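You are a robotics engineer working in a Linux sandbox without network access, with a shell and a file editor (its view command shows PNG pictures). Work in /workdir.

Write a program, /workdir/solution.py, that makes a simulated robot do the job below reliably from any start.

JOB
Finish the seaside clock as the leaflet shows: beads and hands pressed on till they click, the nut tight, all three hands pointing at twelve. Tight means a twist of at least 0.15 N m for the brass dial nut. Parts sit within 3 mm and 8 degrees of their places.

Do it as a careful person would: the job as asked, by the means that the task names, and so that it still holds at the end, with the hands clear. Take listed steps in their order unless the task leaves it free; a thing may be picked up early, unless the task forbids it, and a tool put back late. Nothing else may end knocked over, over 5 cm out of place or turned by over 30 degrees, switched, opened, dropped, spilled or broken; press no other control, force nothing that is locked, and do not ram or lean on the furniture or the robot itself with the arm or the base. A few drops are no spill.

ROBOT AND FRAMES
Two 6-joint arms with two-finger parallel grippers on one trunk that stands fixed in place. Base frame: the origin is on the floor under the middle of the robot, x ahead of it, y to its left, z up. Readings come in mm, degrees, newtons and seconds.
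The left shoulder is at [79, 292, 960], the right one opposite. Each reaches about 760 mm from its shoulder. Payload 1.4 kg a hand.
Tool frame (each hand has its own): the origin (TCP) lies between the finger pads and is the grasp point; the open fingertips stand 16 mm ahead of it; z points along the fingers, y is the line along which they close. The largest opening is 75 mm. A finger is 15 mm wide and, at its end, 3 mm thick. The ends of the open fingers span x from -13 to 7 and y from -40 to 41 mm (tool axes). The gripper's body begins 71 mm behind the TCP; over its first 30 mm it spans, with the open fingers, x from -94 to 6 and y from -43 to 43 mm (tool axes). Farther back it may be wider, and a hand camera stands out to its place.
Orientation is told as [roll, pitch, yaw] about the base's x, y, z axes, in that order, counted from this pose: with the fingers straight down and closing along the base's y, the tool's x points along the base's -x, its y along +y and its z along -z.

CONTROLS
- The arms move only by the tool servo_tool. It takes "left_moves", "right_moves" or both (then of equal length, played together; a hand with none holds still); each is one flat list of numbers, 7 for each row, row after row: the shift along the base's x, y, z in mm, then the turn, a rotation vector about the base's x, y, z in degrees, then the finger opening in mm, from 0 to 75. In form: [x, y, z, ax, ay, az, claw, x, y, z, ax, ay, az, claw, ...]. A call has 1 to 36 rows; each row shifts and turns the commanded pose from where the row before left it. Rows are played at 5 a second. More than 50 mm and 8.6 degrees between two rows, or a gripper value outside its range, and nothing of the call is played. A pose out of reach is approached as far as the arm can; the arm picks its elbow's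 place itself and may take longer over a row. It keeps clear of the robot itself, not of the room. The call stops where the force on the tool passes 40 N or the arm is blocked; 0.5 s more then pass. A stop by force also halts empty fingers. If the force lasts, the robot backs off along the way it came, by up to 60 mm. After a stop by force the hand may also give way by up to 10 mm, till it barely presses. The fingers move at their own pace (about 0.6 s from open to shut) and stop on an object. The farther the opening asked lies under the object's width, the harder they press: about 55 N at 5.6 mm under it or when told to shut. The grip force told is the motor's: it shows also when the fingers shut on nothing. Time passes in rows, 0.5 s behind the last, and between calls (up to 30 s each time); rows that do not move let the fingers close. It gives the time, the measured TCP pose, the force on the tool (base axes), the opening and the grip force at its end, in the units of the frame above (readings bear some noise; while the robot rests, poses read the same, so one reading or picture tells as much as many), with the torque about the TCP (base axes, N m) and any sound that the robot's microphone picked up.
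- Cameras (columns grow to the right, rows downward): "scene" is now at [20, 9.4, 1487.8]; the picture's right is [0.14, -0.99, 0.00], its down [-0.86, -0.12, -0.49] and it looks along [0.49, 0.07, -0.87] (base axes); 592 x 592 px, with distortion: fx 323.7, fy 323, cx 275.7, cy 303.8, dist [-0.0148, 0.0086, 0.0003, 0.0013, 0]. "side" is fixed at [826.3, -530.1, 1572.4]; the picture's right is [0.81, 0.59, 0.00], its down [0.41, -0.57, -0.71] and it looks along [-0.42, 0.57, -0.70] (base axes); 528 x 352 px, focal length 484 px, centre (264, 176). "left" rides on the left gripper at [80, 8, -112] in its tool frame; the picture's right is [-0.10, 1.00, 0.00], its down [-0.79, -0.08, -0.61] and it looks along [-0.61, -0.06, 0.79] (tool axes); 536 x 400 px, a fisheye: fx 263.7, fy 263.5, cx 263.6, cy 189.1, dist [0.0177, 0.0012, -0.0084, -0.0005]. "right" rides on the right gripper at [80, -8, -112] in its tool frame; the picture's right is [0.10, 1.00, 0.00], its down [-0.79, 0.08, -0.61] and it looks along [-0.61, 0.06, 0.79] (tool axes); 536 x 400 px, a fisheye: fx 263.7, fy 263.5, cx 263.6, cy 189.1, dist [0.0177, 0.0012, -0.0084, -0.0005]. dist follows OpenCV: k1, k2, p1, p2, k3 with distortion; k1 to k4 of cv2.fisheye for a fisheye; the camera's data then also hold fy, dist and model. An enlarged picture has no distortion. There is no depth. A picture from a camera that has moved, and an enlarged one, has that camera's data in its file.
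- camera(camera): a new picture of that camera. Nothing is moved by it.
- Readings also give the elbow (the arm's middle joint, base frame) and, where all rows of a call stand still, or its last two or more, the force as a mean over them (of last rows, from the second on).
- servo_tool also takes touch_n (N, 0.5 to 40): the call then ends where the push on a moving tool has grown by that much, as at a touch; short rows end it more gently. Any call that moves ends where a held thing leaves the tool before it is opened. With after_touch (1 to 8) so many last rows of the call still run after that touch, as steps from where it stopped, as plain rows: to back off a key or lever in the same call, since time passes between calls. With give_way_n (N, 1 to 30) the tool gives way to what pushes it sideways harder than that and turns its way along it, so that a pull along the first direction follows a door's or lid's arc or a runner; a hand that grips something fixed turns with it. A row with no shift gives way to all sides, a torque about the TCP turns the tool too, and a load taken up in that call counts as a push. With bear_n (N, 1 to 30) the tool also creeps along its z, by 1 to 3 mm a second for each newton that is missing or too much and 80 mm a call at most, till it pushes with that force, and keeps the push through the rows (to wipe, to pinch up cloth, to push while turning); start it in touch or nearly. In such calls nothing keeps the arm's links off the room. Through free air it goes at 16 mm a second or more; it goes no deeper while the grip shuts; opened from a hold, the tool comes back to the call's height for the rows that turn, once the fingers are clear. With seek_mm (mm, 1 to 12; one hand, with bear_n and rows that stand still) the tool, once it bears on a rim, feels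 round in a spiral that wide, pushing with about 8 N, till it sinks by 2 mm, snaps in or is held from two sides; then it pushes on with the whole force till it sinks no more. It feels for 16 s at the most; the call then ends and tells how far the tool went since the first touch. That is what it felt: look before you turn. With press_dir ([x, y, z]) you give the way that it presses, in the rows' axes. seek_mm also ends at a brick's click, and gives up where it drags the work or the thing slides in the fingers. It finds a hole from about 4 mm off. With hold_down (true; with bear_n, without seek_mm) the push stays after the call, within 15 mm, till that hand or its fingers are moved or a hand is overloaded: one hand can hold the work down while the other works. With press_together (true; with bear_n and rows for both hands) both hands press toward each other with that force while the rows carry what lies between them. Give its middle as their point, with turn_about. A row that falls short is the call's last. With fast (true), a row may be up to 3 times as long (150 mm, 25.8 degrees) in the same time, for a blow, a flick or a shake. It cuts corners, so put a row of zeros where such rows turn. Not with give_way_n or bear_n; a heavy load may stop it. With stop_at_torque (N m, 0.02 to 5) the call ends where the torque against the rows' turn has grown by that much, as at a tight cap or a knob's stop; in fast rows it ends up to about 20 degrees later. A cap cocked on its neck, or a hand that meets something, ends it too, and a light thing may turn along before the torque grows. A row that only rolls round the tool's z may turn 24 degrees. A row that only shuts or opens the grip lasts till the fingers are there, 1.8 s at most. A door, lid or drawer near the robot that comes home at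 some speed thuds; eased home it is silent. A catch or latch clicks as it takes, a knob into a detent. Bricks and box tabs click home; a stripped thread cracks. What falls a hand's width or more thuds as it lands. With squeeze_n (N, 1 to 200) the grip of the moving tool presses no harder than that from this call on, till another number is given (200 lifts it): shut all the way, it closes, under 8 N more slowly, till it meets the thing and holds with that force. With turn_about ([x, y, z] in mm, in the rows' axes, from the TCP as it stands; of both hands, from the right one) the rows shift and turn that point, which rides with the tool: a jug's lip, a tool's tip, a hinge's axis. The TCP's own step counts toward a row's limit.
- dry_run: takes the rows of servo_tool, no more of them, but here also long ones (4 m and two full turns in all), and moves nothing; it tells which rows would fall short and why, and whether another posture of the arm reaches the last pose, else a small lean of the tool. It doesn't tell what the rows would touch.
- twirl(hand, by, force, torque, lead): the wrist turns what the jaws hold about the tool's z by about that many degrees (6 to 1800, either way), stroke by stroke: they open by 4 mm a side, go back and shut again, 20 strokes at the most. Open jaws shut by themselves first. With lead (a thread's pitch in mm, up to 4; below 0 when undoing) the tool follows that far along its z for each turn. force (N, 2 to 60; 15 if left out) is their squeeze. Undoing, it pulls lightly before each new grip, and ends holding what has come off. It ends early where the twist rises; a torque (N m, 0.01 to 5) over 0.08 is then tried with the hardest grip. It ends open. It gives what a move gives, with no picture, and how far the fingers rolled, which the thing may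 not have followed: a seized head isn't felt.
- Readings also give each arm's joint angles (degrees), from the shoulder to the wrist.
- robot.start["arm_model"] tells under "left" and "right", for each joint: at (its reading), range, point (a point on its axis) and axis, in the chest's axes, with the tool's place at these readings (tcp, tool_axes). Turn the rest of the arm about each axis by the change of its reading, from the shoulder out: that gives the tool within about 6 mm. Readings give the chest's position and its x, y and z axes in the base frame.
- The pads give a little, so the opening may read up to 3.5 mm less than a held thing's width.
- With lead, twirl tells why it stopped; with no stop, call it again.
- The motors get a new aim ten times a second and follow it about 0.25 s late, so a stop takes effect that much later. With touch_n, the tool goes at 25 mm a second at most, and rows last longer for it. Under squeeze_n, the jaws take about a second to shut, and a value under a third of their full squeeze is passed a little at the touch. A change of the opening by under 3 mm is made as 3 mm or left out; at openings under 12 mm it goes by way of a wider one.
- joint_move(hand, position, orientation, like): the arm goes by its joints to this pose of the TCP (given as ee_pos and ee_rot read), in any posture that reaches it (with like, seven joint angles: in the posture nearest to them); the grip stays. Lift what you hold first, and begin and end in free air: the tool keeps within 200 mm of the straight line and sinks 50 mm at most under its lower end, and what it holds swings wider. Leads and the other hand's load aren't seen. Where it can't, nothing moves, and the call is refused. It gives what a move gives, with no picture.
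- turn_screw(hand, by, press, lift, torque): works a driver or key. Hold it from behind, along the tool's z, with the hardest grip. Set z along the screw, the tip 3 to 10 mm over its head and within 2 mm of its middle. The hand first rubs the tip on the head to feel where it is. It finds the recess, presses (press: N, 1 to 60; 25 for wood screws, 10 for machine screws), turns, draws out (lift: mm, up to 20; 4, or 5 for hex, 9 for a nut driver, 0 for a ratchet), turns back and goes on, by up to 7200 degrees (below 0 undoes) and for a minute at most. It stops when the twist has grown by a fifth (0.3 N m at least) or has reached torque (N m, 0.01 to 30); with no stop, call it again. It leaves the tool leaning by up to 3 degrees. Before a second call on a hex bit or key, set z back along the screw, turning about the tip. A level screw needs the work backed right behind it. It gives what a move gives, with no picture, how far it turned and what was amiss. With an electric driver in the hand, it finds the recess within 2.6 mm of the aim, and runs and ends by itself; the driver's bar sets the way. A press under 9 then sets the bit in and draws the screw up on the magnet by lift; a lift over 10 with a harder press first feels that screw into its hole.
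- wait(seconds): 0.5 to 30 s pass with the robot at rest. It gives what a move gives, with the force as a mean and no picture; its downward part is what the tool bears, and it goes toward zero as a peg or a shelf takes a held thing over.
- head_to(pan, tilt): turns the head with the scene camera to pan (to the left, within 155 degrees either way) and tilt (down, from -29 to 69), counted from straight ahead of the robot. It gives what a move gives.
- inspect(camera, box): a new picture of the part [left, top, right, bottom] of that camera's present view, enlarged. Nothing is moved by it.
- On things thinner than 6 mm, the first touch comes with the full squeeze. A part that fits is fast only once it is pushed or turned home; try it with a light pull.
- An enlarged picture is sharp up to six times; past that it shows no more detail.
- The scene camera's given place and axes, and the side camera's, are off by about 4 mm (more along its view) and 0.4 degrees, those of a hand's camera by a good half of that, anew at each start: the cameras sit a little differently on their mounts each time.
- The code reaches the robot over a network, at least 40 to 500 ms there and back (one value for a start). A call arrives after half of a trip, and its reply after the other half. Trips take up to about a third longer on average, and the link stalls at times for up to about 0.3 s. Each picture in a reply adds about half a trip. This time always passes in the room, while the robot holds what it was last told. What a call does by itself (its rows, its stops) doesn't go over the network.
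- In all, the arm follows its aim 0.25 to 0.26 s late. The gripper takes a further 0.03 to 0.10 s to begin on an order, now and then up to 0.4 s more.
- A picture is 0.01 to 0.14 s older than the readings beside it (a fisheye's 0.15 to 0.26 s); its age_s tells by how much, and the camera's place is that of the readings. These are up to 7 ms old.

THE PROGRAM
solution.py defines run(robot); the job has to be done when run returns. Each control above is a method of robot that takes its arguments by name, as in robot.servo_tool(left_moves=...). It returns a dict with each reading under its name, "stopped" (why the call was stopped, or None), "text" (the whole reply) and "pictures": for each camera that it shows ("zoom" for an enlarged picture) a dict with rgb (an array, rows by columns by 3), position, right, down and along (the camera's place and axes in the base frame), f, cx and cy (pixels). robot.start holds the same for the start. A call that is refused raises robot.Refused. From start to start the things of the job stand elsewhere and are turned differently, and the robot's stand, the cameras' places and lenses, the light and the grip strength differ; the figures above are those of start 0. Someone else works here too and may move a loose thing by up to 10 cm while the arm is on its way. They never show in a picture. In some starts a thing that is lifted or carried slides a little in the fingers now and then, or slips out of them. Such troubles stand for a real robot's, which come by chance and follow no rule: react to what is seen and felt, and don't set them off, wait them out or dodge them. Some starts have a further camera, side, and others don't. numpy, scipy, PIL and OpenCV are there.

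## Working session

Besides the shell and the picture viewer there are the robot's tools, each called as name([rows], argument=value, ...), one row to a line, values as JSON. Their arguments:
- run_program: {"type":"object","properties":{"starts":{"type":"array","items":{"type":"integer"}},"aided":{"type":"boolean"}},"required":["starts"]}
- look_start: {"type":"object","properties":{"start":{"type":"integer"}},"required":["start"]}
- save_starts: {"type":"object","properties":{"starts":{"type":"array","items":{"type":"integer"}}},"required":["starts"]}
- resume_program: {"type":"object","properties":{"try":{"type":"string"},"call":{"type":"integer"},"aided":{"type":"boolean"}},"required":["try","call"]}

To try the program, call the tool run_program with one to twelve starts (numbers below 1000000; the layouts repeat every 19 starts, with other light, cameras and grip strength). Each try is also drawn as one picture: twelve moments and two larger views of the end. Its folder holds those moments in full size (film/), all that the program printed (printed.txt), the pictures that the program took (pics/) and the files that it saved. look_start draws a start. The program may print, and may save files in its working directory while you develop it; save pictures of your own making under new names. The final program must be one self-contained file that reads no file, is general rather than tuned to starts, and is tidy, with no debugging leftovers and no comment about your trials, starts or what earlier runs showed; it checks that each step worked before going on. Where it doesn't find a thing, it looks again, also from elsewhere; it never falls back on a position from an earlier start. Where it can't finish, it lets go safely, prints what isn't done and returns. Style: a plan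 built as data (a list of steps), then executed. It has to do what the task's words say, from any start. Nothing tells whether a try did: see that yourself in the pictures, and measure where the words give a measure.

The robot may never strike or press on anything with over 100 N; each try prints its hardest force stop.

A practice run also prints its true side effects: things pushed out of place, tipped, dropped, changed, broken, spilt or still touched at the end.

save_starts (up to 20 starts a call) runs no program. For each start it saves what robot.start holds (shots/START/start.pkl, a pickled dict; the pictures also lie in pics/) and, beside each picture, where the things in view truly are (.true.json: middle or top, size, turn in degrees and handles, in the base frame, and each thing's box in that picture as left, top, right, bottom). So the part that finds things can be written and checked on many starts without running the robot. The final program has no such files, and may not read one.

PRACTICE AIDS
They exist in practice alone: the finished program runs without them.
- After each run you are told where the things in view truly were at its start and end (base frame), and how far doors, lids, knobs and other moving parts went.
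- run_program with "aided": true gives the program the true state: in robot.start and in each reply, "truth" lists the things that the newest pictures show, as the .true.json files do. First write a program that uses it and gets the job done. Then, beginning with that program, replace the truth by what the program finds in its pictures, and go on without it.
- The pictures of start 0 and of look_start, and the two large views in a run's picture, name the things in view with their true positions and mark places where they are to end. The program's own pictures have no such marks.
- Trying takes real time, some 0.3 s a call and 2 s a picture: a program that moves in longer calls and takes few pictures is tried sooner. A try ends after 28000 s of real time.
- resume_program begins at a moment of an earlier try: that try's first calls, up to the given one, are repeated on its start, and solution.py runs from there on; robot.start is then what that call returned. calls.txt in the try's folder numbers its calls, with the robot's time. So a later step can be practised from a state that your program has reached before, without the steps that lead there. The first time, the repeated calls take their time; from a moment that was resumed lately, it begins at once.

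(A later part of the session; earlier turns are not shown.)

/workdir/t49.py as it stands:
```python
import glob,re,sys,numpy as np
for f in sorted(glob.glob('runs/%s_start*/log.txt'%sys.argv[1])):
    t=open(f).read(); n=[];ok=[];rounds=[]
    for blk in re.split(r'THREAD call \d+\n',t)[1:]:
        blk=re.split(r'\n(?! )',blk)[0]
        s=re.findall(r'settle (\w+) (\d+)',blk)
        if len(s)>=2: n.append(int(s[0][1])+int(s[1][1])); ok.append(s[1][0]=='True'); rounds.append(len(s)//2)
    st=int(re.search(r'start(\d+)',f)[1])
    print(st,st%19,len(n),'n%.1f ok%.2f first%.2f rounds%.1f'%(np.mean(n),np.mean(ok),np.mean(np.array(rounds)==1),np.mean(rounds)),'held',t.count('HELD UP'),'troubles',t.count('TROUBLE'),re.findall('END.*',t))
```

run_program(starts=[191,194,197,201,204,205,206,190,192,193,195,199])

```text
start 191: the program ran to its end; ended at 1471 s after 951 calls; force stops 0; side effects: none; picture: runs/039_start191/film.png
truly, at the start (base frame, mm): white dial collar middle [318.0, 248.0, 761.0], turned -85.0 degrees; red flower bead middle [423.0, -322.0, 757.0], turned -85.0 degrees; pink flower bead middle [282.0, -88.0, 757.0], turned 0.0 degrees; white flower bead middle [479.0, -209.0, 757.0], turned -85.0 degrees; yellow flower bead middle [359.0, -327.0, 757.0], turned -85.0 degrees; white flower bead middle [414.0, -214.0, 757.0], turned -85.0 degrees; pink flower bead middle [468.0, -267.0, 757.0], turned -71.0 degrees; yellow flower bead middle [506.0, -152.0, 757.0], turned -89.0 degrees; pink flower bead middle [432.0, -282.0, 757.0], turned -21.0 degrees; white flower bead middle [354.0, -274.0, 757.0], turned -85.0 degrees; yellow flower bead middle [311.0, -247.0, 757.0], turned -116.0 degrees; white flower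 bead middle [480.0, -331.0, 757.0], turned -20.0 degrees; pink flower bead middle [391.0, -152.0, 757.0], turned 52.0 degrees; brass dial nut middle [318.0, 199.0, 755.0], turned 89.0 degrees; hour hand middle [430.0, 283.0, 762.0], turned -85.0 degrees; minute hand middle [446.0, 219.0, 762.0], turned -85.0 degrees
truly, at the end (base frame, mm): white dial collar middle [445.0, -9.0, 776.0], turned -107.0 degrees; red flower bead middle [522.0, -4.0, 779.0], turned -64.0 degrees; pink flower bead middle [382.0, -54.0, 779.0], turned -26.0 degrees; white flower bead middle [489.0, -74.0, 779.0], turned -73.0 degrees; yellow flower bead middle [439.0, 67.0, 779.0], turned -36.0 degrees; white flower bead middle [412.0, -80.0, 779.0], turned -70.0 degrees; pink flower bead middle [509.0, 34.0, 779.0], turned -52.0 degrees; yellow flower bead middle [451.0, -87.0, 779.0], turned -82.0 degrees; pink flower bead middle [376.0, 23.0, 779.0], turned 19.0 degrees; white flower bead middle [401.0, 53.0, 779.0], turned -45.0 degrees; yellow flower bead middle [368.0, -16.0, 779.0], turned -105.0 degrees; white flower bead middle [478.0, 59.0, 779.0], turned 24.0 degrees; pink flower bead middle [515.0, -43.0, 779.0], turned 40.0 degrees; brass dial nut middle [445.0, -10.0, 783.0], turned 73.0 degrees; hour hand middle [464.0, -8.0, 790.0], turned -85.0 degrees; minute hand middle [474.0, -8.0, 797.0], turned -85.0 degrees
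The clock is finished.

start 194: the program ran to its end; ended at 1713 s after 1061 calls; force stops 0; side effects: none; picture: runs/039_start194/film.png
truly, at the start (base frame, mm): white dial collar middle [430.0, 323.0, 761.0], turned -102.0 degrees; red flower bead middle [327.0, -263.0, 757.0], turned -14.0 degrees; pink flower bead middle [296.0, -82.0, 757.0], turned -106.0 degrees; white flower bead middle [463.0, -179.0, 757.0], turned 74.0 degrees; yellow flower bead middle [251.0, -244.0, 757.0], turned -78.0 degrees; white flower bead middle [386.0, -147.0, 757.0], turned -102.0 degrees; pink flower bead middle [496.0, -226.0, 757.0], turned -56.0 degrees; yellow flower bead middle [523.0, -134.0, 757.0], turned 89.0 degrees; pink flower bead middle [382.0, -197.0, 757.0], turned 113.0 degrees; white flower bead middle [322.0, -202.0, 757.0], turned -167.0 degrees; yellow flower bead middle [326.0, -155.0, 757.0], turned 19.0 degrees; white flower bead middle [409.0, -309.0, 746.0], turned -31.0 degrees; pink flower bead middle [433.0, -77.0, 757.0], turned 170.0 degrees; brass dial nut middle [390.0, 274.0, 755.0], turned -84.0 degrees; hour hand middle [546.0, 323.0, 762.0], turned -102.0 degrees; minute hand middle [543.0, 258.0, 762.0], turned -102.0 degrees
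truly, at the end (base frame, mm): white dial collar middle [475.0, 40.0, 776.0], turned -141.0 degrees; red flower bead middle [551.0, 23.0, 779.0], turned -18.0 degrees; pink flower bead middle [402.0, 15.0, 779.0], turned -96.0 degrees; white flower bead middle [499.0, -34.0, 779.0], turned 92.0 degrees; yellow flower bead middle [491.0, 115.0, 779.0], turned -48.0 degrees; white flower bead middle [424.0, -18.0, 779.0], turned -88.0 degrees; pink flower bead middle [549.0, 63.0, 779.0], turned -30.0 degrees; yellow flower bead middle [460.0, -36.0, 779.0], turned 132.0 degrees; pink flower bead middle [418.0, 91.0, 779.0], turned 143.0 degrees; white flower bead middle [451.0, 113.0, 779.0], turned -131.0 degrees; yellow flower bead middle [400.0, 55.0, 779.0], turned 35.0 degrees; white flower bead middle [527.0, 97.0, 779.0], turned 133.0 degrees; pink flower bead middle [533.0, -12.0, 779.0], turned 155.0 degrees; brass dial nut middle [475.0, 39.0, 783.0], turned -133.0 degrees; hour hand middle [494.0, 35.0, 790.0], turned -102.0 degrees; minute hand middle [504.0, 33.0, 797.0], turned -102.0 degrees
The clock is finished.

start 197: the program ran to its end; ended at 1443 s after 1109 calls; force stops 0; side effects: none; picture: runs/039_start197/film.png
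truly, at the start (base frame, mm): white dial collar middle [414.0, 177.0, 761.0], turned -99.0 degrees; red flower bead middle [362.0, -474.0, 746.0], turned 136.0 degrees; pink flower bead middle [315.0, -232.0, 757.0], turned -24.0 degrees; white flower bead middle [524.0, -307.0, 757.0], turned -118.0 degrees; yellow flower bead middle [267.0, -415.0, 757.0], turned -164.0 degrees; white flower bead middle [420.0, -308.0, 757.0], turned 139.0 degrees; pink flower bead middle [495.0, -391.0, 757.0], turned 125.0 degrees; yellow flower bead middle [491.0, -277.0, 757.0], turned -7.0 degrees; pink flower bead middle [388.0, -349.0, 757.0], turned -99.0 degrees; white flower bead middle [319.0, -400.0, 757.0], turned 2.0 degrees; yellow flower bead middle [281.0, -300.0, 757.0], turned -99.0 degrees; white flower bead middle [427.0, -438.0, 757.0], turned 23.0 degrees; pink flower bead middle [395.0, -268.0, 757.0], turned 77.0 degrees; brass dial nut middle [396.0, 130.0, 755.0], turned -125.0 degrees; hour hand middle [530.0, 184.0, 762.0], turned -99.0 degrees; minute hand middle [530.0, 118.0, 762.0], turned -99.0 degrees
truly, at the end (base frame, mm): white dial collar middle [473.0, -103.0, 776.0], turned -109.0 degrees; red flower bead middle [549.0, -115.0, 779.0], turned 157.0 degrees; pink flower bead middle [402.0, -133.0, 779.0], turned -14.0 degrees; white flower bead middle [502.0, -175.0, 779.0], turned -99.0 degrees; yellow flower bead middle [484.0, -28.0, 779.0], turned -71.0 degrees; white flower bead middle [426.0, -164.0, 779.0], turned 159.0 degrees; pink flower bead middle [544.0, -75.0, 779.0], turned 147.0 degrees; yellow flower bead middle [462.0, -180.0, 779.0], turned 6.0 degrees; pink flower bead middle [412.0, -56.0, 779.0], turned -55.0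 degrees; white flower bead middle [444.0, -32.0, 779.0], turned 58.0 degrees; yellow flower bead middle [397.0, -93.0, 779.0], turned -28.0 degrees; white flower bead middle [521.0, -43.0, 779.0], turned 75.0 degrees; pink flower bead middle [534.0, -151.0, 779.0], turned 74.0 degrees; brass dial nut middle [473.0, -104.0, 783.0], turned -157.0 degrees; hour hand middle [492.0, -107.0, 790.0], turned -98.0 degrees; minute hand middle [502.0, -108.0, 797.0], turned -98.0 degrees
The clock is finished.

start 201: the program ran to its end; ended at 1518 s after 1181 calls; force stops 0; side effects: none; picture: runs/039_start201/film.png
truly, at the start (base frame, mm): white dial collar middle [396.0, 206.0, 761.0], turned -100.0 degrees; red flower bead middle [355.0, -353.0, 757.0], turned 61.0 degrees; pink flower bead middle [289.0, -201.0, 757.0], turned 162.0 degrees; white flower bead middle [474.0, -250.0, 757.0], turned 6.0 degrees; yellow flower bead middle [316.0, -435.0, 746.0], turned -153.0 degrees; white flower bead middle [340.0, -272.0, 757.0], turned -155.0 degrees; pink flower bead middle [453.0, -342.0, 757.0], turned -121.0 degrees; yellow flower bead middle [430.0, -219.0, 757.0], turned 14.0 degrees; pink flower bead middle [387.0, -301.0, 757.0], turned 15.0 degrees; white flower bead middle [264.0, -294.0, 757.0], turned 159.0 degrees; yellow flower bead middle [303.0, -254.0, 757.0], turned -100.0 degrees; white flower bead middle [407.0, -452.0, 746.0], turned 29.0 degrees; pink flower bead middle [377.0, -212.0, 757.0], turned -100.0 degrees; brass dial nut middle [326.0, 178.0, 755.0], turned -99.0 degrees; hour hand middle [513.0, 210.0, 762.0], turned -100.0 degrees; minute hand middle [511.0, 145.0, 762.0], turned -100.0 degrees
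truly, at the end (base frame, mm): white dial collar middle [406.0, -40.0, 776.0], turned -113.0 degrees; red flower bead middle [482.0, -54.0, 779.0], turned 65.0 degrees; pink flower bead middle [334.0, -68.0, 779.0], turned 152.0 degrees; white flower bead middle [433.0, -113.0, 779.0], turned 4.0 degrees; yellow flower bead middle [419.0, 35.0, 779.0], turned -83.0 degrees; white flower bead middle [357.0, -100.0, 779.0], turned -133.0 degrees; pink flower bead middle [478.0, -14.0, 779.0], turned -116.0 degrees; yellow flower bead middle [393.0, -117.0, 779.0], turned 21.0 degrees; pink flower bead middle [347.0, 8.0, 779.0], turned 58.0 degrees; white flower bead middle [379.0, 31.0, 779.0], turned 138.0 degrees; yellow flower bead middle [330.0, -28.0, 779.0], turned -86.0 degrees; white flower bead middle [455.0, 18.0, 779.0], turned 89.0 degrees; pink flower bead middle [465.0, -90.0, 779.0], turned -123.0 degrees; brass dial nut middle [406.0, -41.0, 783.0], turned -127.0 degrees; hour hand middle [425.0, -44.0, 790.0], turned -99.0 degrees; minute hand middle [435.0, -46.0, 797.0], turned -99.0 degrees
The clock is finished.

start 204: the program ran to its end; ended at 1289 s after 969 calls; force stops 0; side effects: none; picture: runs/039_start204/film.png
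truly, at the start (base frame, mm): white dial collar middle [384.0, 335.0, 761.0], turned -96.0 degrees; red flower bead middle [390.0, -294.0, 746.0], turned 0.0 degrees; pink flower bead middle [329.0, -37.0, 757.0], turned -142.0 degrees; white flower bead middle [432.0, -140.0, 757.0], turned -23.0 degrees; yellow flower bead middle [277.0, -265.0, 757.0], turned 152.0 degrees; white flower bead middle [379.0, -157.0, 757.0], turned -33.0 degrees; pink flower bead middle [504.0, -215.0, 757.0], turned -154.0 degrees; yellow flower bead middle [528.0, -83.0, 757.0], turned -103.0 degrees; pink flower bead middle [398.0, -210.0, 757.0], turned -2.0 degrees; white flower bead middle [305.0, -207.0, 757.0], turned -179.0 degrees; yellow flower bead middle [296.0, -124.0, 757.0], turned -84.0 degrees; white flower bead middle [494.0, -333.0, 746.0], turned 69.0 degrees; pink flower bead middle [411.0, -75.0, 757.0], turned -62.0 degrees; brass dial nut middle [403.0, 267.0, 755.0], turned 49.0 degrees; hour hand middle [500.0, 347.0, 762.0], turned -96.0 degrees; minute hand middle [504.0, 282.0, 762.0], turned -96.0 degrees
truly, at the end (base frame, mm): white dial collar middle [457.0, 57.0, 776.0], turned -134.0 degrees; red flower bead middle [534.0, 48.0, 779.0], turned -55.0 degrees; pink flower bead middle [387.0, 25.0, 779.0], turned -143.0 degrees; white flower bead middle [488.0, -14.0, 779.0], turned -13.0 degrees; yellow flower bead middle [465.0, 133.0, 779.0], turned -174.0 degrees; white flower bead middle [412.0, -6.0, 779.0], turned -20.0 degrees; pink flower bead middle [528.0, 87.0, 779.0], turned -126.0 degrees; yellow flower bead middle [449.0, -20.0, 779.0], turned -66.0 degrees; pink flower bead middle [395.0, 102.0, 779.0], turned 34.0 degrees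; white flower bead middle [426.0, 127.0, 779.0], turned -140.0 degrees; yellow flower bead middle [381.0, 65.0, 779.0], turned -61.0 degrees; white flower bead middle [502.0, 118.0, 779.0], turned 116.0 degrees; pink flower bead middle [519.0, 11.0, 779.0], turned -32.0 degrees; brass dial nut middle [457.0, 56.0, 783.0], turned 16.0 degrees; hour hand middle [476.0, 54.0, 790.0], turned -96.0 degrees; minute hand middle [486.0, 53.0, 797.0], turned -96.0 degrees
The clock is finished.

start 205: the program ran to its end; ended at 1669 s after 969 calls; force stops 0; side effects: none; picture: runs/039_start205/film.png
truly, at the start (base frame, mm): white dial collar middle [300.0, 247.0, 761.0], turned -94.0 degrees; red flower bead middle [287.0, -314.0, 757.0], turned -121.0 degrees; pink flower bead middle [230.0, -186.0, 757.0], turned 98.0 degrees; white flower bead middle [460.0, -230.0, 757.0], turned 86.0 degrees; yellow flower bead middle [231.0, -314.0, 757.0], turned -129.0 degrees; white flower bead middle [322.0, -225.0, 757.0], turned -94.0 degrees; pink flower bead middle [362.0, -286.0, 757.0], turned 1.0 degrees; yellow flower bead middle [391.0, -176.0, 757.0], turned -94.0 degrees; pink flower bead middle [318.0, -279.0, 757.0], turned -94.0 degrees; white flower bead middle [271.0, -254.0, 757.0], turned -90.0 degrees; yellow flower bead middle [237.0, -225.0, 757.0], turned 54.0 degrees; white flower bead middle [328.0, -378.0, 746.0], turned -59.0 degrees; pink flower bead middle [326.0, -171.0, 757.0], turned -94.0 degrees; brass dial nut middle [229.0, 210.0, 755.0], turned -40.0 degrees; hour hand middle [416.0, 264.0, 762.0], turned -94.0 degrees; minute hand middle [421.0, 198.0, 762.0], turned -94.0 degrees
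truly, at the end (base frame, mm): white dial collar middle [385.0, -28.0, 776.0], turned -112.0 degrees; red flower bead middle [462.0, -34.0, 779.0], turned -68.0 degrees; pink flower bead middle [316.0, -63.0, 779.0], turned 106.0 degrees; white flower bead middle [419.0, -98.0, 779.0], turned 103.0 degrees; yellow flower bead middle [390.0, 48.0, 779.0], turned 148.0 degrees; white flower bead middle [342.0, -93.0, 779.0], turned -73.0 degrees; pink flower bead middle [321.0, 14.0, 779.0], turned 46.0 degrees; yellow flower bead middle [380.0, -106.0, 779.0], turned -86.0 degrees; pink flower bead middle [454.0, 5.0, 779.0], turned -107.0 degrees; white flower bead middle [351.0, 40.0, 779.0], turned -101.0 degrees; yellow flower bead middle [308.0, -24.0, 779.0], turned 64.0 degrees; white flower bead middle [428.0, 35.0, 779.0], turned 55.0 degrees; pink flower bead middle [449.0, -72.0, 779.0], turned -119.0 degrees; brass dial nut middle [385.0, -29.0, 783.0], turned -119.0 degrees; hour hand middle [404.0, -30.0, 790.0], turned -94.0 degrees; minute hand middle [414.0, -31.0, 797.0], turned -93.0 degrees
The clock is finished.

start 206: the program ran to its end; ended at 1243 s after 980 calls; force stops 0; side effects: none; picture: runs/039_start206/film.png
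truly, at the start (base frame, mm): white dial collar middle [261.0, 319.0, 761.0], turned -87.0 degrees; red flower bead middle [369.0, -302.0, 746.0], turned 61.0 degrees; pink flower bead middle [229.0, -26.0, 757.0], turned -41.0 degrees; white flower bead middle [386.0, -165.0, 757.0], turned 108.0 degrees; yellow flower bead middle [236.0, -282.0, 757.0], turned -151.0 degrees; white flower bead middle [338.0, -146.0, 757.0], turned -87.0 degrees; pink flower bead middle [436.0, -197.0, 757.0], turned 148.0 degrees; yellow flower bead middle [362.0, -74.0, 757.0], turned 171.0 degrees; pink flower bead middle [321.0, -200.0, 757.0], turned 155.0 degrees; white flower bead middle [268.0, -213.0, 757.0], turned 138.0 degrees; yellow flower bead middle [236.0, -129.0, 757.0], turned -30.0 degrees; white flower bead middle [389.0, -242.0, 757.0], turned -24.0 degrees; pink flower bead middle [307.0, -93.0, 757.0], turned -147.0 degrees; brass dial nut middle [217.0, 278.0, 755.0], turned 102.0 degrees; hour hand middle [374.0, 350.0, 762.0], turned -87.0 degrees; minute hand middle [388.0, 285.0, 762.0], turned -87.0 degrees
truly, at the end (base frame, mm): white dial collar middle [378.0, 55.0, 776.0], turned -173.0 degrees; red flower bead middle [456.0, 58.0, 779.0], turned 135.0 degrees; pink flower bead middle [314.0, 13.0, 779.0], turned -56.0 degrees; white flower bead middle [343.0, -14.0, 779.0], turned 132.0 degrees; yellow flower bead middle [375.0, 131.0, 779.0], turned -109.0 degrees; white flower bead middle [420.0, -11.0, 779.0], turned -91.0 degrees; pink flower bead middle [443.0, 96.0, 779.0], turned 165.0 degrees; yellow flower bead middle [382.0, -23.0, 779.0], turned 175.0 degrees; pink flower bead middle [310.0, 90.0, 779.0], turned -167.0 degrees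; white flower bead middle [337.0, 119.0, 779.0], turned 128.0 degrees; yellow flower bead middle [302.0, 51.0, 779.0], turned -62.0 degrees; white flower bead middle [414.0, 122.0, 779.0], turned 19.0 degrees; pink flower bead middle [447.0, 19.0, 779.0], turned 167.0 degrees; brass dial nut middle [379.0, 54.0, 783.0], turned 31.0 degrees; hour hand middle [398.0, 55.0, 790.0], turned -87.0 degrees; minute hand middle [408.0, 55.0, 797.0], turned -87.0 degrees
The clock is finished.

start 190: the program ran to its end; ended at 1372 s after 1079 calls; force stops 0; side effects: none; picture: runs/039_start190/film.png
truly, at the start (base frame, mm): white dial collar middle [273.0, 404.0, 761.0], turned -82.0 degrees; red flower bead middle [407.0, -160.0, 757.0], turned -82.0 degrees; pink flower bead middle [355.0, -27.0, 757.0], turned -65.0 degrees; white flower bead middle [456.0, -44.0, 757.0], turned -82.0 degrees; yellow flower bead middle [302.0, -253.0, 746.0], turned 39.0 degrees; white flower bead middle [392.0, -53.0, 757.0], turned -82.0 degrees; pink flower bead middle [505.0, -87.0, 757.0], turned -175.0 degrees; yellow flower bead middle [522.0, -8.0, 757.0], turned 152.0 degrees; pink flower bead middle [385.0, -119.0, 757.0], turned 171.0 degrees; white flower bead middle [319.0, -129.0, 757.0], turned -80.0 degrees; yellow flower bead middle [286.0, -76.0, 757.0], turned 147.0 degrees; white flower bead middle [451.0, -212.0, 746.0], turned 70.0 degrees; pink flower bead middle [385.0, 0.0, 757.0], turned -82.0 degrees; brass dial nut middle [257.0, 253.0, 755.0], turned 163.0 degrees; hour hand middle [382.0, 444.0, 762.0], turned -82.0 degrees; minute hand middle [402.0, 381.0, 762.0], turned -82.0 degrees
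truly, at the end (base frame, mm): white dial collar middle [413.0, 153.0, 776.0], turned -162.0 degrees; red flower bead middle [490.0, 163.0, 779.0], turned -31.0 degrees; pink flower bead middle [353.0, 105.0, 779.0], turned -51.0 degrees; white flower bead middle [461.0, 91.0, 779.0], turned -55.0 degrees; yellow flower bead middle [403.0, 228.0, 779.0], turned 93.0 degrees; white flower bead middle [366.0, 213.0, 779.0], turned -51.0 degrees; pink flower bead middle [474.0, 199.0, 779.0], turned -133.0 degrees; yellow flower bead middle [424.0, 76.0, 779.0], turned -178.0 degrees; pink flower bead middle [342.0, 181.0, 779.0], turned -160.0 degrees; white flower bead middle [385.0, 81.0, 779.0], turned -57.0 degrees; yellow flower bead middle [337.0, 141.0, 779.0], turned 174.0 degrees; white flower bead middle [442.0, 223.0, 779.0], turned -138.0 degrees; pink flower bead middle [485.0, 123.0, 779.0], turned -31.0 degrees; brass dial nut middle [413.0, 152.0, 783.0], turned -160.0 degrees; hour hand middle [432.0, 155.0, 790.0], turned -82.0 degrees; minute hand middle [442.0, 156.0, 797.0], turned -82.0 degrees
The clock is finished.

start 192: the program ran to its end; ended at 1402 s after 1121 calls; force stops 0; side effects: none; picture: runs/039_start192/film.png
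truly, at the start (base frame, mm): white dial collar middle [296.0, 385.0, 761.0], turned -92.0 degrees; red flower bead middle [415.0, -274.0, 746.0], turned 156.0 degrees; pink flower bead middle [185.0, 3.0, 746.0], turned -152.0 degrees; white flower bead middle [412.0, -77.0, 757.0], turned 179.0 degrees; yellow flower bead middle [243.0, -217.0, 757.0], turned 74.0 degrees; white flower bead middle [335.0, -86.0, 757.0], turned -92.0 degrees; pink flower bead middle [405.0, -123.0, 757.0], turned -119.0 degrees; yellow flower bead middle [438.0, -36.0, 757.0], turned 44.0 degrees; pink flower bead middle [353.0, -136.0, 757.0], turned 122.0 degrees; white flower bead middle [277.0, -159.0, 757.0], turned 23.0 degrees; yellow flower bead middle [225.0, -82.0, 757.0], turned 16.0 degrees; white flower bead middle [433.0, -184.0, 757.0], turned -80.0 degrees; pink flower bead middle [322.0, -50.0, 757.0], turned 128.0 degrees; brass dial nut middle [240.0, 249.0, 755.0], turned 110.0 degrees; hour hand middle [411.0, 406.0, 762.0], turned -92.0 degrees; minute hand middle [419.0, 340.0, 762.0], turned -92.0 degrees
truly, at the end (base frame, mm): white dial collar middle [389.0, 113.0, 776.0], turned -158.0 degrees; red flower bead middle [467.0, 110.0, 779.0], turned -179.0 degrees; pink flower bead middle [458.0, 149.0, 779.0], turned -98.0 degrees; white flower bead middle [426.0, 45.0, 779.0], turned -168.0 degrees; yellow flower bead middle [392.0, 190.0, 779.0], turned 116.0 degrees; white flower bead middle [349.0, 47.0, 779.0], turned -81.0 degrees; pink flower bead middle [322.0, 76.0, 779.0], turned -93.0 degrees; yellow flower bead middle [388.0, 36.0, 779.0], turned 84.0 degrees; pink flower bead middle [324.0, 153.0, 779.0], turned 146.0 degrees; white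 flower bead middle [353.0, 180.0, 779.0], turned 82.0 degrees; yellow flower bead middle [313.0, 115.0, 779.0], turned -53.0 degrees; white flower bead middle [430.0, 178.0, 779.0], turned -46.0 degrees; pink flower bead middle [455.0, 72.0, 779.0], turned -178.0 degrees; brass dial nut middle [390.0, 113.0, 783.0], turned 133.0 degrees; hour hand middle [409.0, 113.0, 790.0], turned -90.0 degrees; minute hand middle [419.0, 112.0, 797.0], turned -91.0 degrees
The clock is finished.

start 193: the program ran to its end; ended at 1616 s after 1235 calls; force stops 0; side effects: none; picture: runs/039_start193/film.png
truly, at the start (base frame, mm): white dial collar middle [359.0, 335.0, 761.0], turned -100.0 degrees; red flower bead middle [264.0, -252.0, 757.0], turned 49.0 degrees; pink flower bead middle [203.0, 26.0, 746.0], turned 137.0 degrees; white flower bead middle [370.0, -141.0, 757.0], turned -66.0 degrees; yellow flower bead middle [218.0, -272.0, 749.0], turned -9.0 degrees; white flower bead middle [300.0, -133.0, 757.0], turned 6.0 degrees; pink flower bead middle [421.0, -192.0, 757.0], turned -125.0 degrees; yellow flower bead middle [403.0, -95.0, 757.0], turned -100.0 degrees; pink flower bead middle [290.0, -178.0, 757.0], turned 173.0 degrees; white flower bead middle [241.0, -210.0, 757.0], turned 15.0 degrees; yellow flower bead middle [195.0, -106.0, 746.0], turned -93.0 degrees; white flower bead middle [375.0, -254.0, 757.0], turned -100.0 degrees; pink flower bead middle [357.0, -81.0, 757.0], turned -1.0 degrees; brass dial nut middle [270.0, 264.0, 751.0], turned 25.0 degrees; hour hand middle [476.0, 339.0, 762.0], turned -100.0 degrees; minute hand middle [474.0, 274.0, 762.0], turned -100.0 degrees
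truly, at the end (base frame, mm): white dial collar middle [415.0, 50.0, 776.0], turned -149.0 degrees; red flower bead middle [491.0, 37.0, 779.0], turned 115.0 degrees; pink flower bead middle [487.0, 76.0, 779.0], turned 98.0 degrees; white flower bead middle [442.0, -23.0, 779.0], turned -71.0 degrees; yellow flower bead middle [428.0, 126.0, 779.0], turned -130.0 degrees; white flower bead middle [366.0, -9.0, 779.0], turned 17.0 degrees; pink flower bead middle [356.0, 99.0, 779.0], turned -89.0 degrees; yellow flower bead middle [402.0, -26.0, 779.0], turned -91.0 degrees; pink flower bead middle [343.0, 23.0, 779.0], turned 179.0 degrees; white flower bead middle [388.0, 122.0, 779.0], turned 88.0 degrees; yellow flower bead middle [339.0, 63.0, 779.0], turned -43.0 degrees; white flower bead middle [464.0, 109.0, 779.0], turned -61.0 degrees; pink flower bead middle [474.0, 0.0, 779.0], turned 31.0 degrees; brass dial nut middle [415.0, 50.0, 783.0], turned 45.0 degrees; hour hand middle [434.0, 47.0, 790.0], turned -100.0 degrees; minute hand middle [444.0, 45.0, 797.0], turned -100.0 degrees
The clock is finished.

start 195: the program ran to its end; ended at 1664 s after 1315 calls; force stops 0; side effects: none; picture: runs/039_start195/film.png
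truly, at the start (base frame, mm): white dial collar middle [451.0, 222.0, 761.0], turned -90.0 degrees; red flower bead middle [488.0, -369.0, 757.0], turned -2.0 degrees; pink flower bead middle [366.0, -223.0, 746.0], turned 100.0 degrees; white flower bead middle [619.0, -250.0, 757.0], turned -5.0 degrees; yellow flower bead middle [464.0, -436.0, 746.0], turned 108.0 degrees; white flower bead middle [504.0, -247.0, 757.0], turned -90.0 degrees; pink flower bead middle [527.0, -341.0, 757.0], turned 167.0 degrees; yellow flower bead middle [547.0, -180.0, 757.0], turned 35.0 degrees; pink flower bead middle [491.0, -327.0, 757.0], turned 26.0 degrees; white flower bead middle [419.0, -352.0, 757.0], turned -123.0 degrees; yellow flower bead middle [439.0, -247.0, 757.0], turned -90.0 degrees; white flower bead middle [598.0, -420.0, 746.0], turned 96.0 degrees; pink flower bead middle [508.0, -211.0, 757.0], turned 11.0 degrees; brass dial nut middle [388.0, 51.0, 755.0], turned 173.0 degrees; hour hand middle [565.0, 246.0, 762.0], turned -90.0 degrees; minute hand middle [575.0, 181.0, 762.0], turned -90.0 degrees
truly, at the end (base frame, mm): white dial collar middle [550.0, -51.0, 776.0], turned -102.0 degrees; red flower bead middle [628.0, -51.0, 779.0], turned 33.0 degrees; pink flower bead middle [484.0, -90.0, 779.0], turned 130.0 degrees; white flower bead middle [589.0, -118.0, 779.0], turned 5.0 degrees; yellow flower bead middle [551.0, 26.0, 779.0], turned 152.0 degrees; white flower bead middle [512.0, -118.0, 779.0], turned -75.0 degrees; pink flower bead middle [617.0, -13.0, 779.0], turned -163.0 degrees; yellow flower bead middle [551.0, -128.0, 779.0], turned 49.0 degrees; pink flower bead middle [484.0, -13.0, 779.0], turned 63.0 degrees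; white flower bead middle [512.0, 16.0, 779.0], turned -79.0 degrees; yellow flower bead middle [474.0, -51.0, 779.0], turned -68.0 degrees; white flower bead middle [589.0, 16.0, 779.0], turned 161.0 degrees; pink flower bead middle [617.0, -90.0, 779.0], turned 19.0 degrees; brass dial nut middle [551.0, -51.0, 783.0], turned 167.0 degrees; hour hand middle [570.0, -51.0, 790.0], turned -89.0 degrees; minute hand middle [580.0, -51.0, 797.0], turned -90.0 degrees
The clock is finished.

start 199: the program ran to its end; ended at 1601 s after 1103 calls; force stops 0; side effects: none; picture: runs/039_start199/film.png
truly, at the start (base frame, mm): white dial collar middle [311.0, 289.0, 761.0], turned -78.0 degrees; red flower bead middle [529.0, -338.0, 746.0], turned 176.0 degrees; pink flower bead middle [359.0, -146.0, 757.0], turned -55.0 degrees; white flower bead middle [569.0, -137.0, 757.0], turned 96.0 degrees; yellow flower bead middle [380.0, -309.0, 757.0], turned 116.0 degrees; white flower bead middle [463.0, -158.0, 757.0], turned -78.0 degrees; pink flower bead middle [538.0, -211.0, 757.0], turned 139.0 degrees; yellow flower bead middle [530.0, -62.0, 757.0], turned 87.0 degrees; pink flower bead middle [474.0, -210.0, 757.0], turned -78.0 degrees; white flower bead middle [398.0, -239.0, 757.0], turned 69.0 degrees; yellow flower bead middle [332.0, -201.0, 746.0], turned 131.0 degrees; white flower bead middle [568.0, -311.0, 746.0], turned -159.0 degrees; pink flower bead middle [471.0, -110.0, 757.0], turned 58.0 degrees; brass dial nut middle [367.0, 163.0, 755.0], turned 133.0 degrees; hour hand middle [417.0, 338.0, 762.0], turned -78.0 degrees; minute hand middle [441.0, 276.0, 762.0], turned -78.0 degrees
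truly, at the end (base frame, mm): white dial collar middle [470.0, 48.0, 776.0], turned -88.0 degrees; red flower bead middle [546.0, 64.0, 779.0], turned -145.0 degrees; pink flower bead middle [413.0, -3.0, 779.0], turned -43.0 degrees; white flower bead middle [522.0, -10.0, 779.0], turned 109.0 degrees; yellow flower bead middle [455.0, 123.0, 779.0], turned 163.0 degrees; white flower bead middle [447.0, -25.0, 779.0], turned -64.0 degrees; pink flower bead middle [528.0, 99.0, 779.0], turned 167.0 degrees; yellow flower bead middle [487.0, -27.0, 779.0], turned 93.0 degrees; pink flower bead middle [398.0, 72.0, 779.0], turned -44.0 degrees; white flower bead middle [420.0, 105.0, 779.0], turned 109.0 degrees; yellow flower bead middle [395.0, 32.0, 779.0], turned 156.0 degrees; white flower bead middle [495.0, 121.0, 779.0], turned 79.0 degrees; pink flower bead middle [544.0, 24.0, 779.0], turned 63.0 degrees; brass dial nut middle [471.0, 48.0, 783.0], turned 126.0 degrees; hour hand middle [490.0, 52.0, 790.0], turned -78.0 degrees; minute hand middle [500.0, 54.0, 797.0], turned -78.0 degrees
The clock is finished.
```

```bash
cd /workdir && cat build.sh && ls src && diff -rq src src_039; python3 t49.py 039; grep TROUBLE runs/039_*/log.txt | head -40
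```

```text
cat src/[a-h]_*.py > S.py; cat S.py src/x_exp.py ${1:-exp_run.py} > solution.py; python3 -c "import ast;ast.parse(open('solution.py').read())"
a_geom.py
b_view.py
c_edges.py
d_dial.py
d_parts.py
e_arm.py
f_bench.py
g_plan.py
h_job.py
x_exp.py
190 0 17 n7.1 ok0.88 first0.82 rounds1.2 held 0 troubles 0 ['END call 1079 cpu 84']
191 1 17 n7.9 ok0.76 first1.00 rounds1.0 held 0 troubles 0 ['END call 951 cpu 66']
192 2 17 n7.4 ok0.82 first0.82 rounds1.2 held 0 troubles 0 ['END call 1121 cpu 102']
193 3 17 n7.4 ok0.88 first0.94 rounds1.1 held 0 troubles 0 ['END call 1235 cpu 128']
194 4 17 n6.9 ok0.94 first0.76 rounds1.3 held 0 troubles 0 ['END call 1061 cpu 80']
195 5 17 n8.7 ok0.82 first0.76 rounds1.3 held 0 troubles 1 ['END call 1315 cpu 85']
197 7 17 n7.1 ok0.94 first0.76 rounds1.5 held 2 troubles 0 ['END call 1109 cpu 72']
199 9 17 n8.4 ok0.88 first0.65 rounds1.4 held 0 troubles 0 ['END call 1103 cpu 72']
201 11 18 n7.2 ok0.83 first0.89 rounds1.6 held 1 troubles 1 ['END call 1181 cpu 81']
204 14 17 n5.2 ok1.00 first0.82 rounds1.2 held 0 troubles 0 ['END call 969 cpu 75']
205 15 17 n7.9 ok0.94 first0.88 rounds1.1 held 0 troubles 0 ['END call 969 cpu 71']
206 16 17 n6.4 ok0.94 first1.00 rounds1.0 held 0 troubles 0 ['END call 980 cpu 78']
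runs/039_start195/log.txt:TROUBLE carry_out the yellow bead is not where it was | call 131 pic 46 | carry_out fetch approach gauge
runs/039_start201/log.txt:TROUBLE carry_out the collar does not go over the arbor | call 738 pic 224 | carry_out thread
```

```bash
cd /workdir && wc -l src/*.py && cat src/b_view.py
```

```text
   162 src/a_geom.py
    62 src/b_view.py
   162 src/c_edges.py
   193 src/d_dial.py
   196 src/d_parts.py
   349 src/e_arm.py
   160 src/f_bench.py
   243 src/g_plan.py
   573 src/h_job.py
    61 src/x_exp.py
  2161 total

# ---------------------------------------------------------------- pictures

class View:
    """A picture with its lens, its camera's pose and the outlines of what is known to block the view."""

    def __init__(self, picture):
        self.rgb = np.asarray(picture["rgb"])[..., :3]
        axes = np.array([picture["right"], picture["down"], picture["along"]], float).T
        self.T = pose(picture["position"], Rotation.from_matrix(axes).as_matrix())
        self.f = np.array([picture["f"], picture.get("fy", picture["f"])], float)
        self.centre = np.array([picture["cx"], picture["cy"]], float)
        self.model = picture.get("model") if picture.get("dist") is not None else None
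        self.dist = np.asarray(picture["dist"], float) if self.model else None
        self.blinds = []

    @property
    def eye(self):
        return self.T[:3, 3]

    @cached_property
    def light(self):
        return np.percentile(self.rgb[::8, ::8].max(-1), 70)

    def project(self, points, T=None):
        T = self.T if T is None else T
        X = (np.asarray(points, float) - T[:3, 3]) @ T[:3, :3]
        if self.model == "fisheye":
            r = np.maximum(np.hypot(X[..., 0], X[..., 1]), 1e-9)
            a = np.arctan2(r, X[..., 2])
            xy = X[..., :2] * (a * np.polyval(np.r_[self.dist[3::-1], 1], a * a) / r)[..., None]
        else:
            xy = X[..., :2] / np.maximum(X[..., 2:], 1e-3)
            if self.model:
                k1, k2, p1, p2, k3 = self.dist[:5]
                x, y = xy[..., 0], xy[..., 1]
                r2 = np.minimum(x * x + y * y, 4.0)
                gain = 1 + r2 * (k1 + r2 * (k2 + r2 * k3))
                xy = np.stack([x * gain + 2 * p1 * x * y + p2 * (r2 + 2 * x * x),
                               y * gain + p1 * (r2 + 2 * y * y) + 2 * p2 * x * y], -1)
        return xy * self.f + self.centre - 0.5

    def inside(self, uv, margin=0):
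        h, w = self.rgb.shape[:2]
        return ((uv[..., 0] >= margin) & (uv[..., 0] <= w - 1 - margin)
                & (uv[..., 1] >= margin) & (uv[..., 1] <= h - 1 - margin))

    def on_level(self, uv, z):
        """Where pixels of an enlarged picture meet the level plane at height z."""
        xy = (np.asarray(uv, float) + 0.5 - self.centre) / self.f
        rays = np.concatenate([xy, np.ones_like(xy[..., :1])], -1) @ self.T[:3, :3].T
        return self.eye + rays * (z - self.eye[2]) / rays[..., 2:]

    def sample(self, points, image=None, T=None):
        """The picture's values at a two-dimensional array of points in space."""
        uv = self.project(points, T).astype(np.float32)
        image = self.rgb if image is None else image
        return cv2.remap(image, uv[..., 0], uv[..., 1], cv2.INTER_LINEAR, borderMode=cv2.BORDER_REPLICATE)


def blur(image, sigma):
    return cv2.GaussianBlur(np.asarray(image, np.float32), (0, 0), sigma)
```

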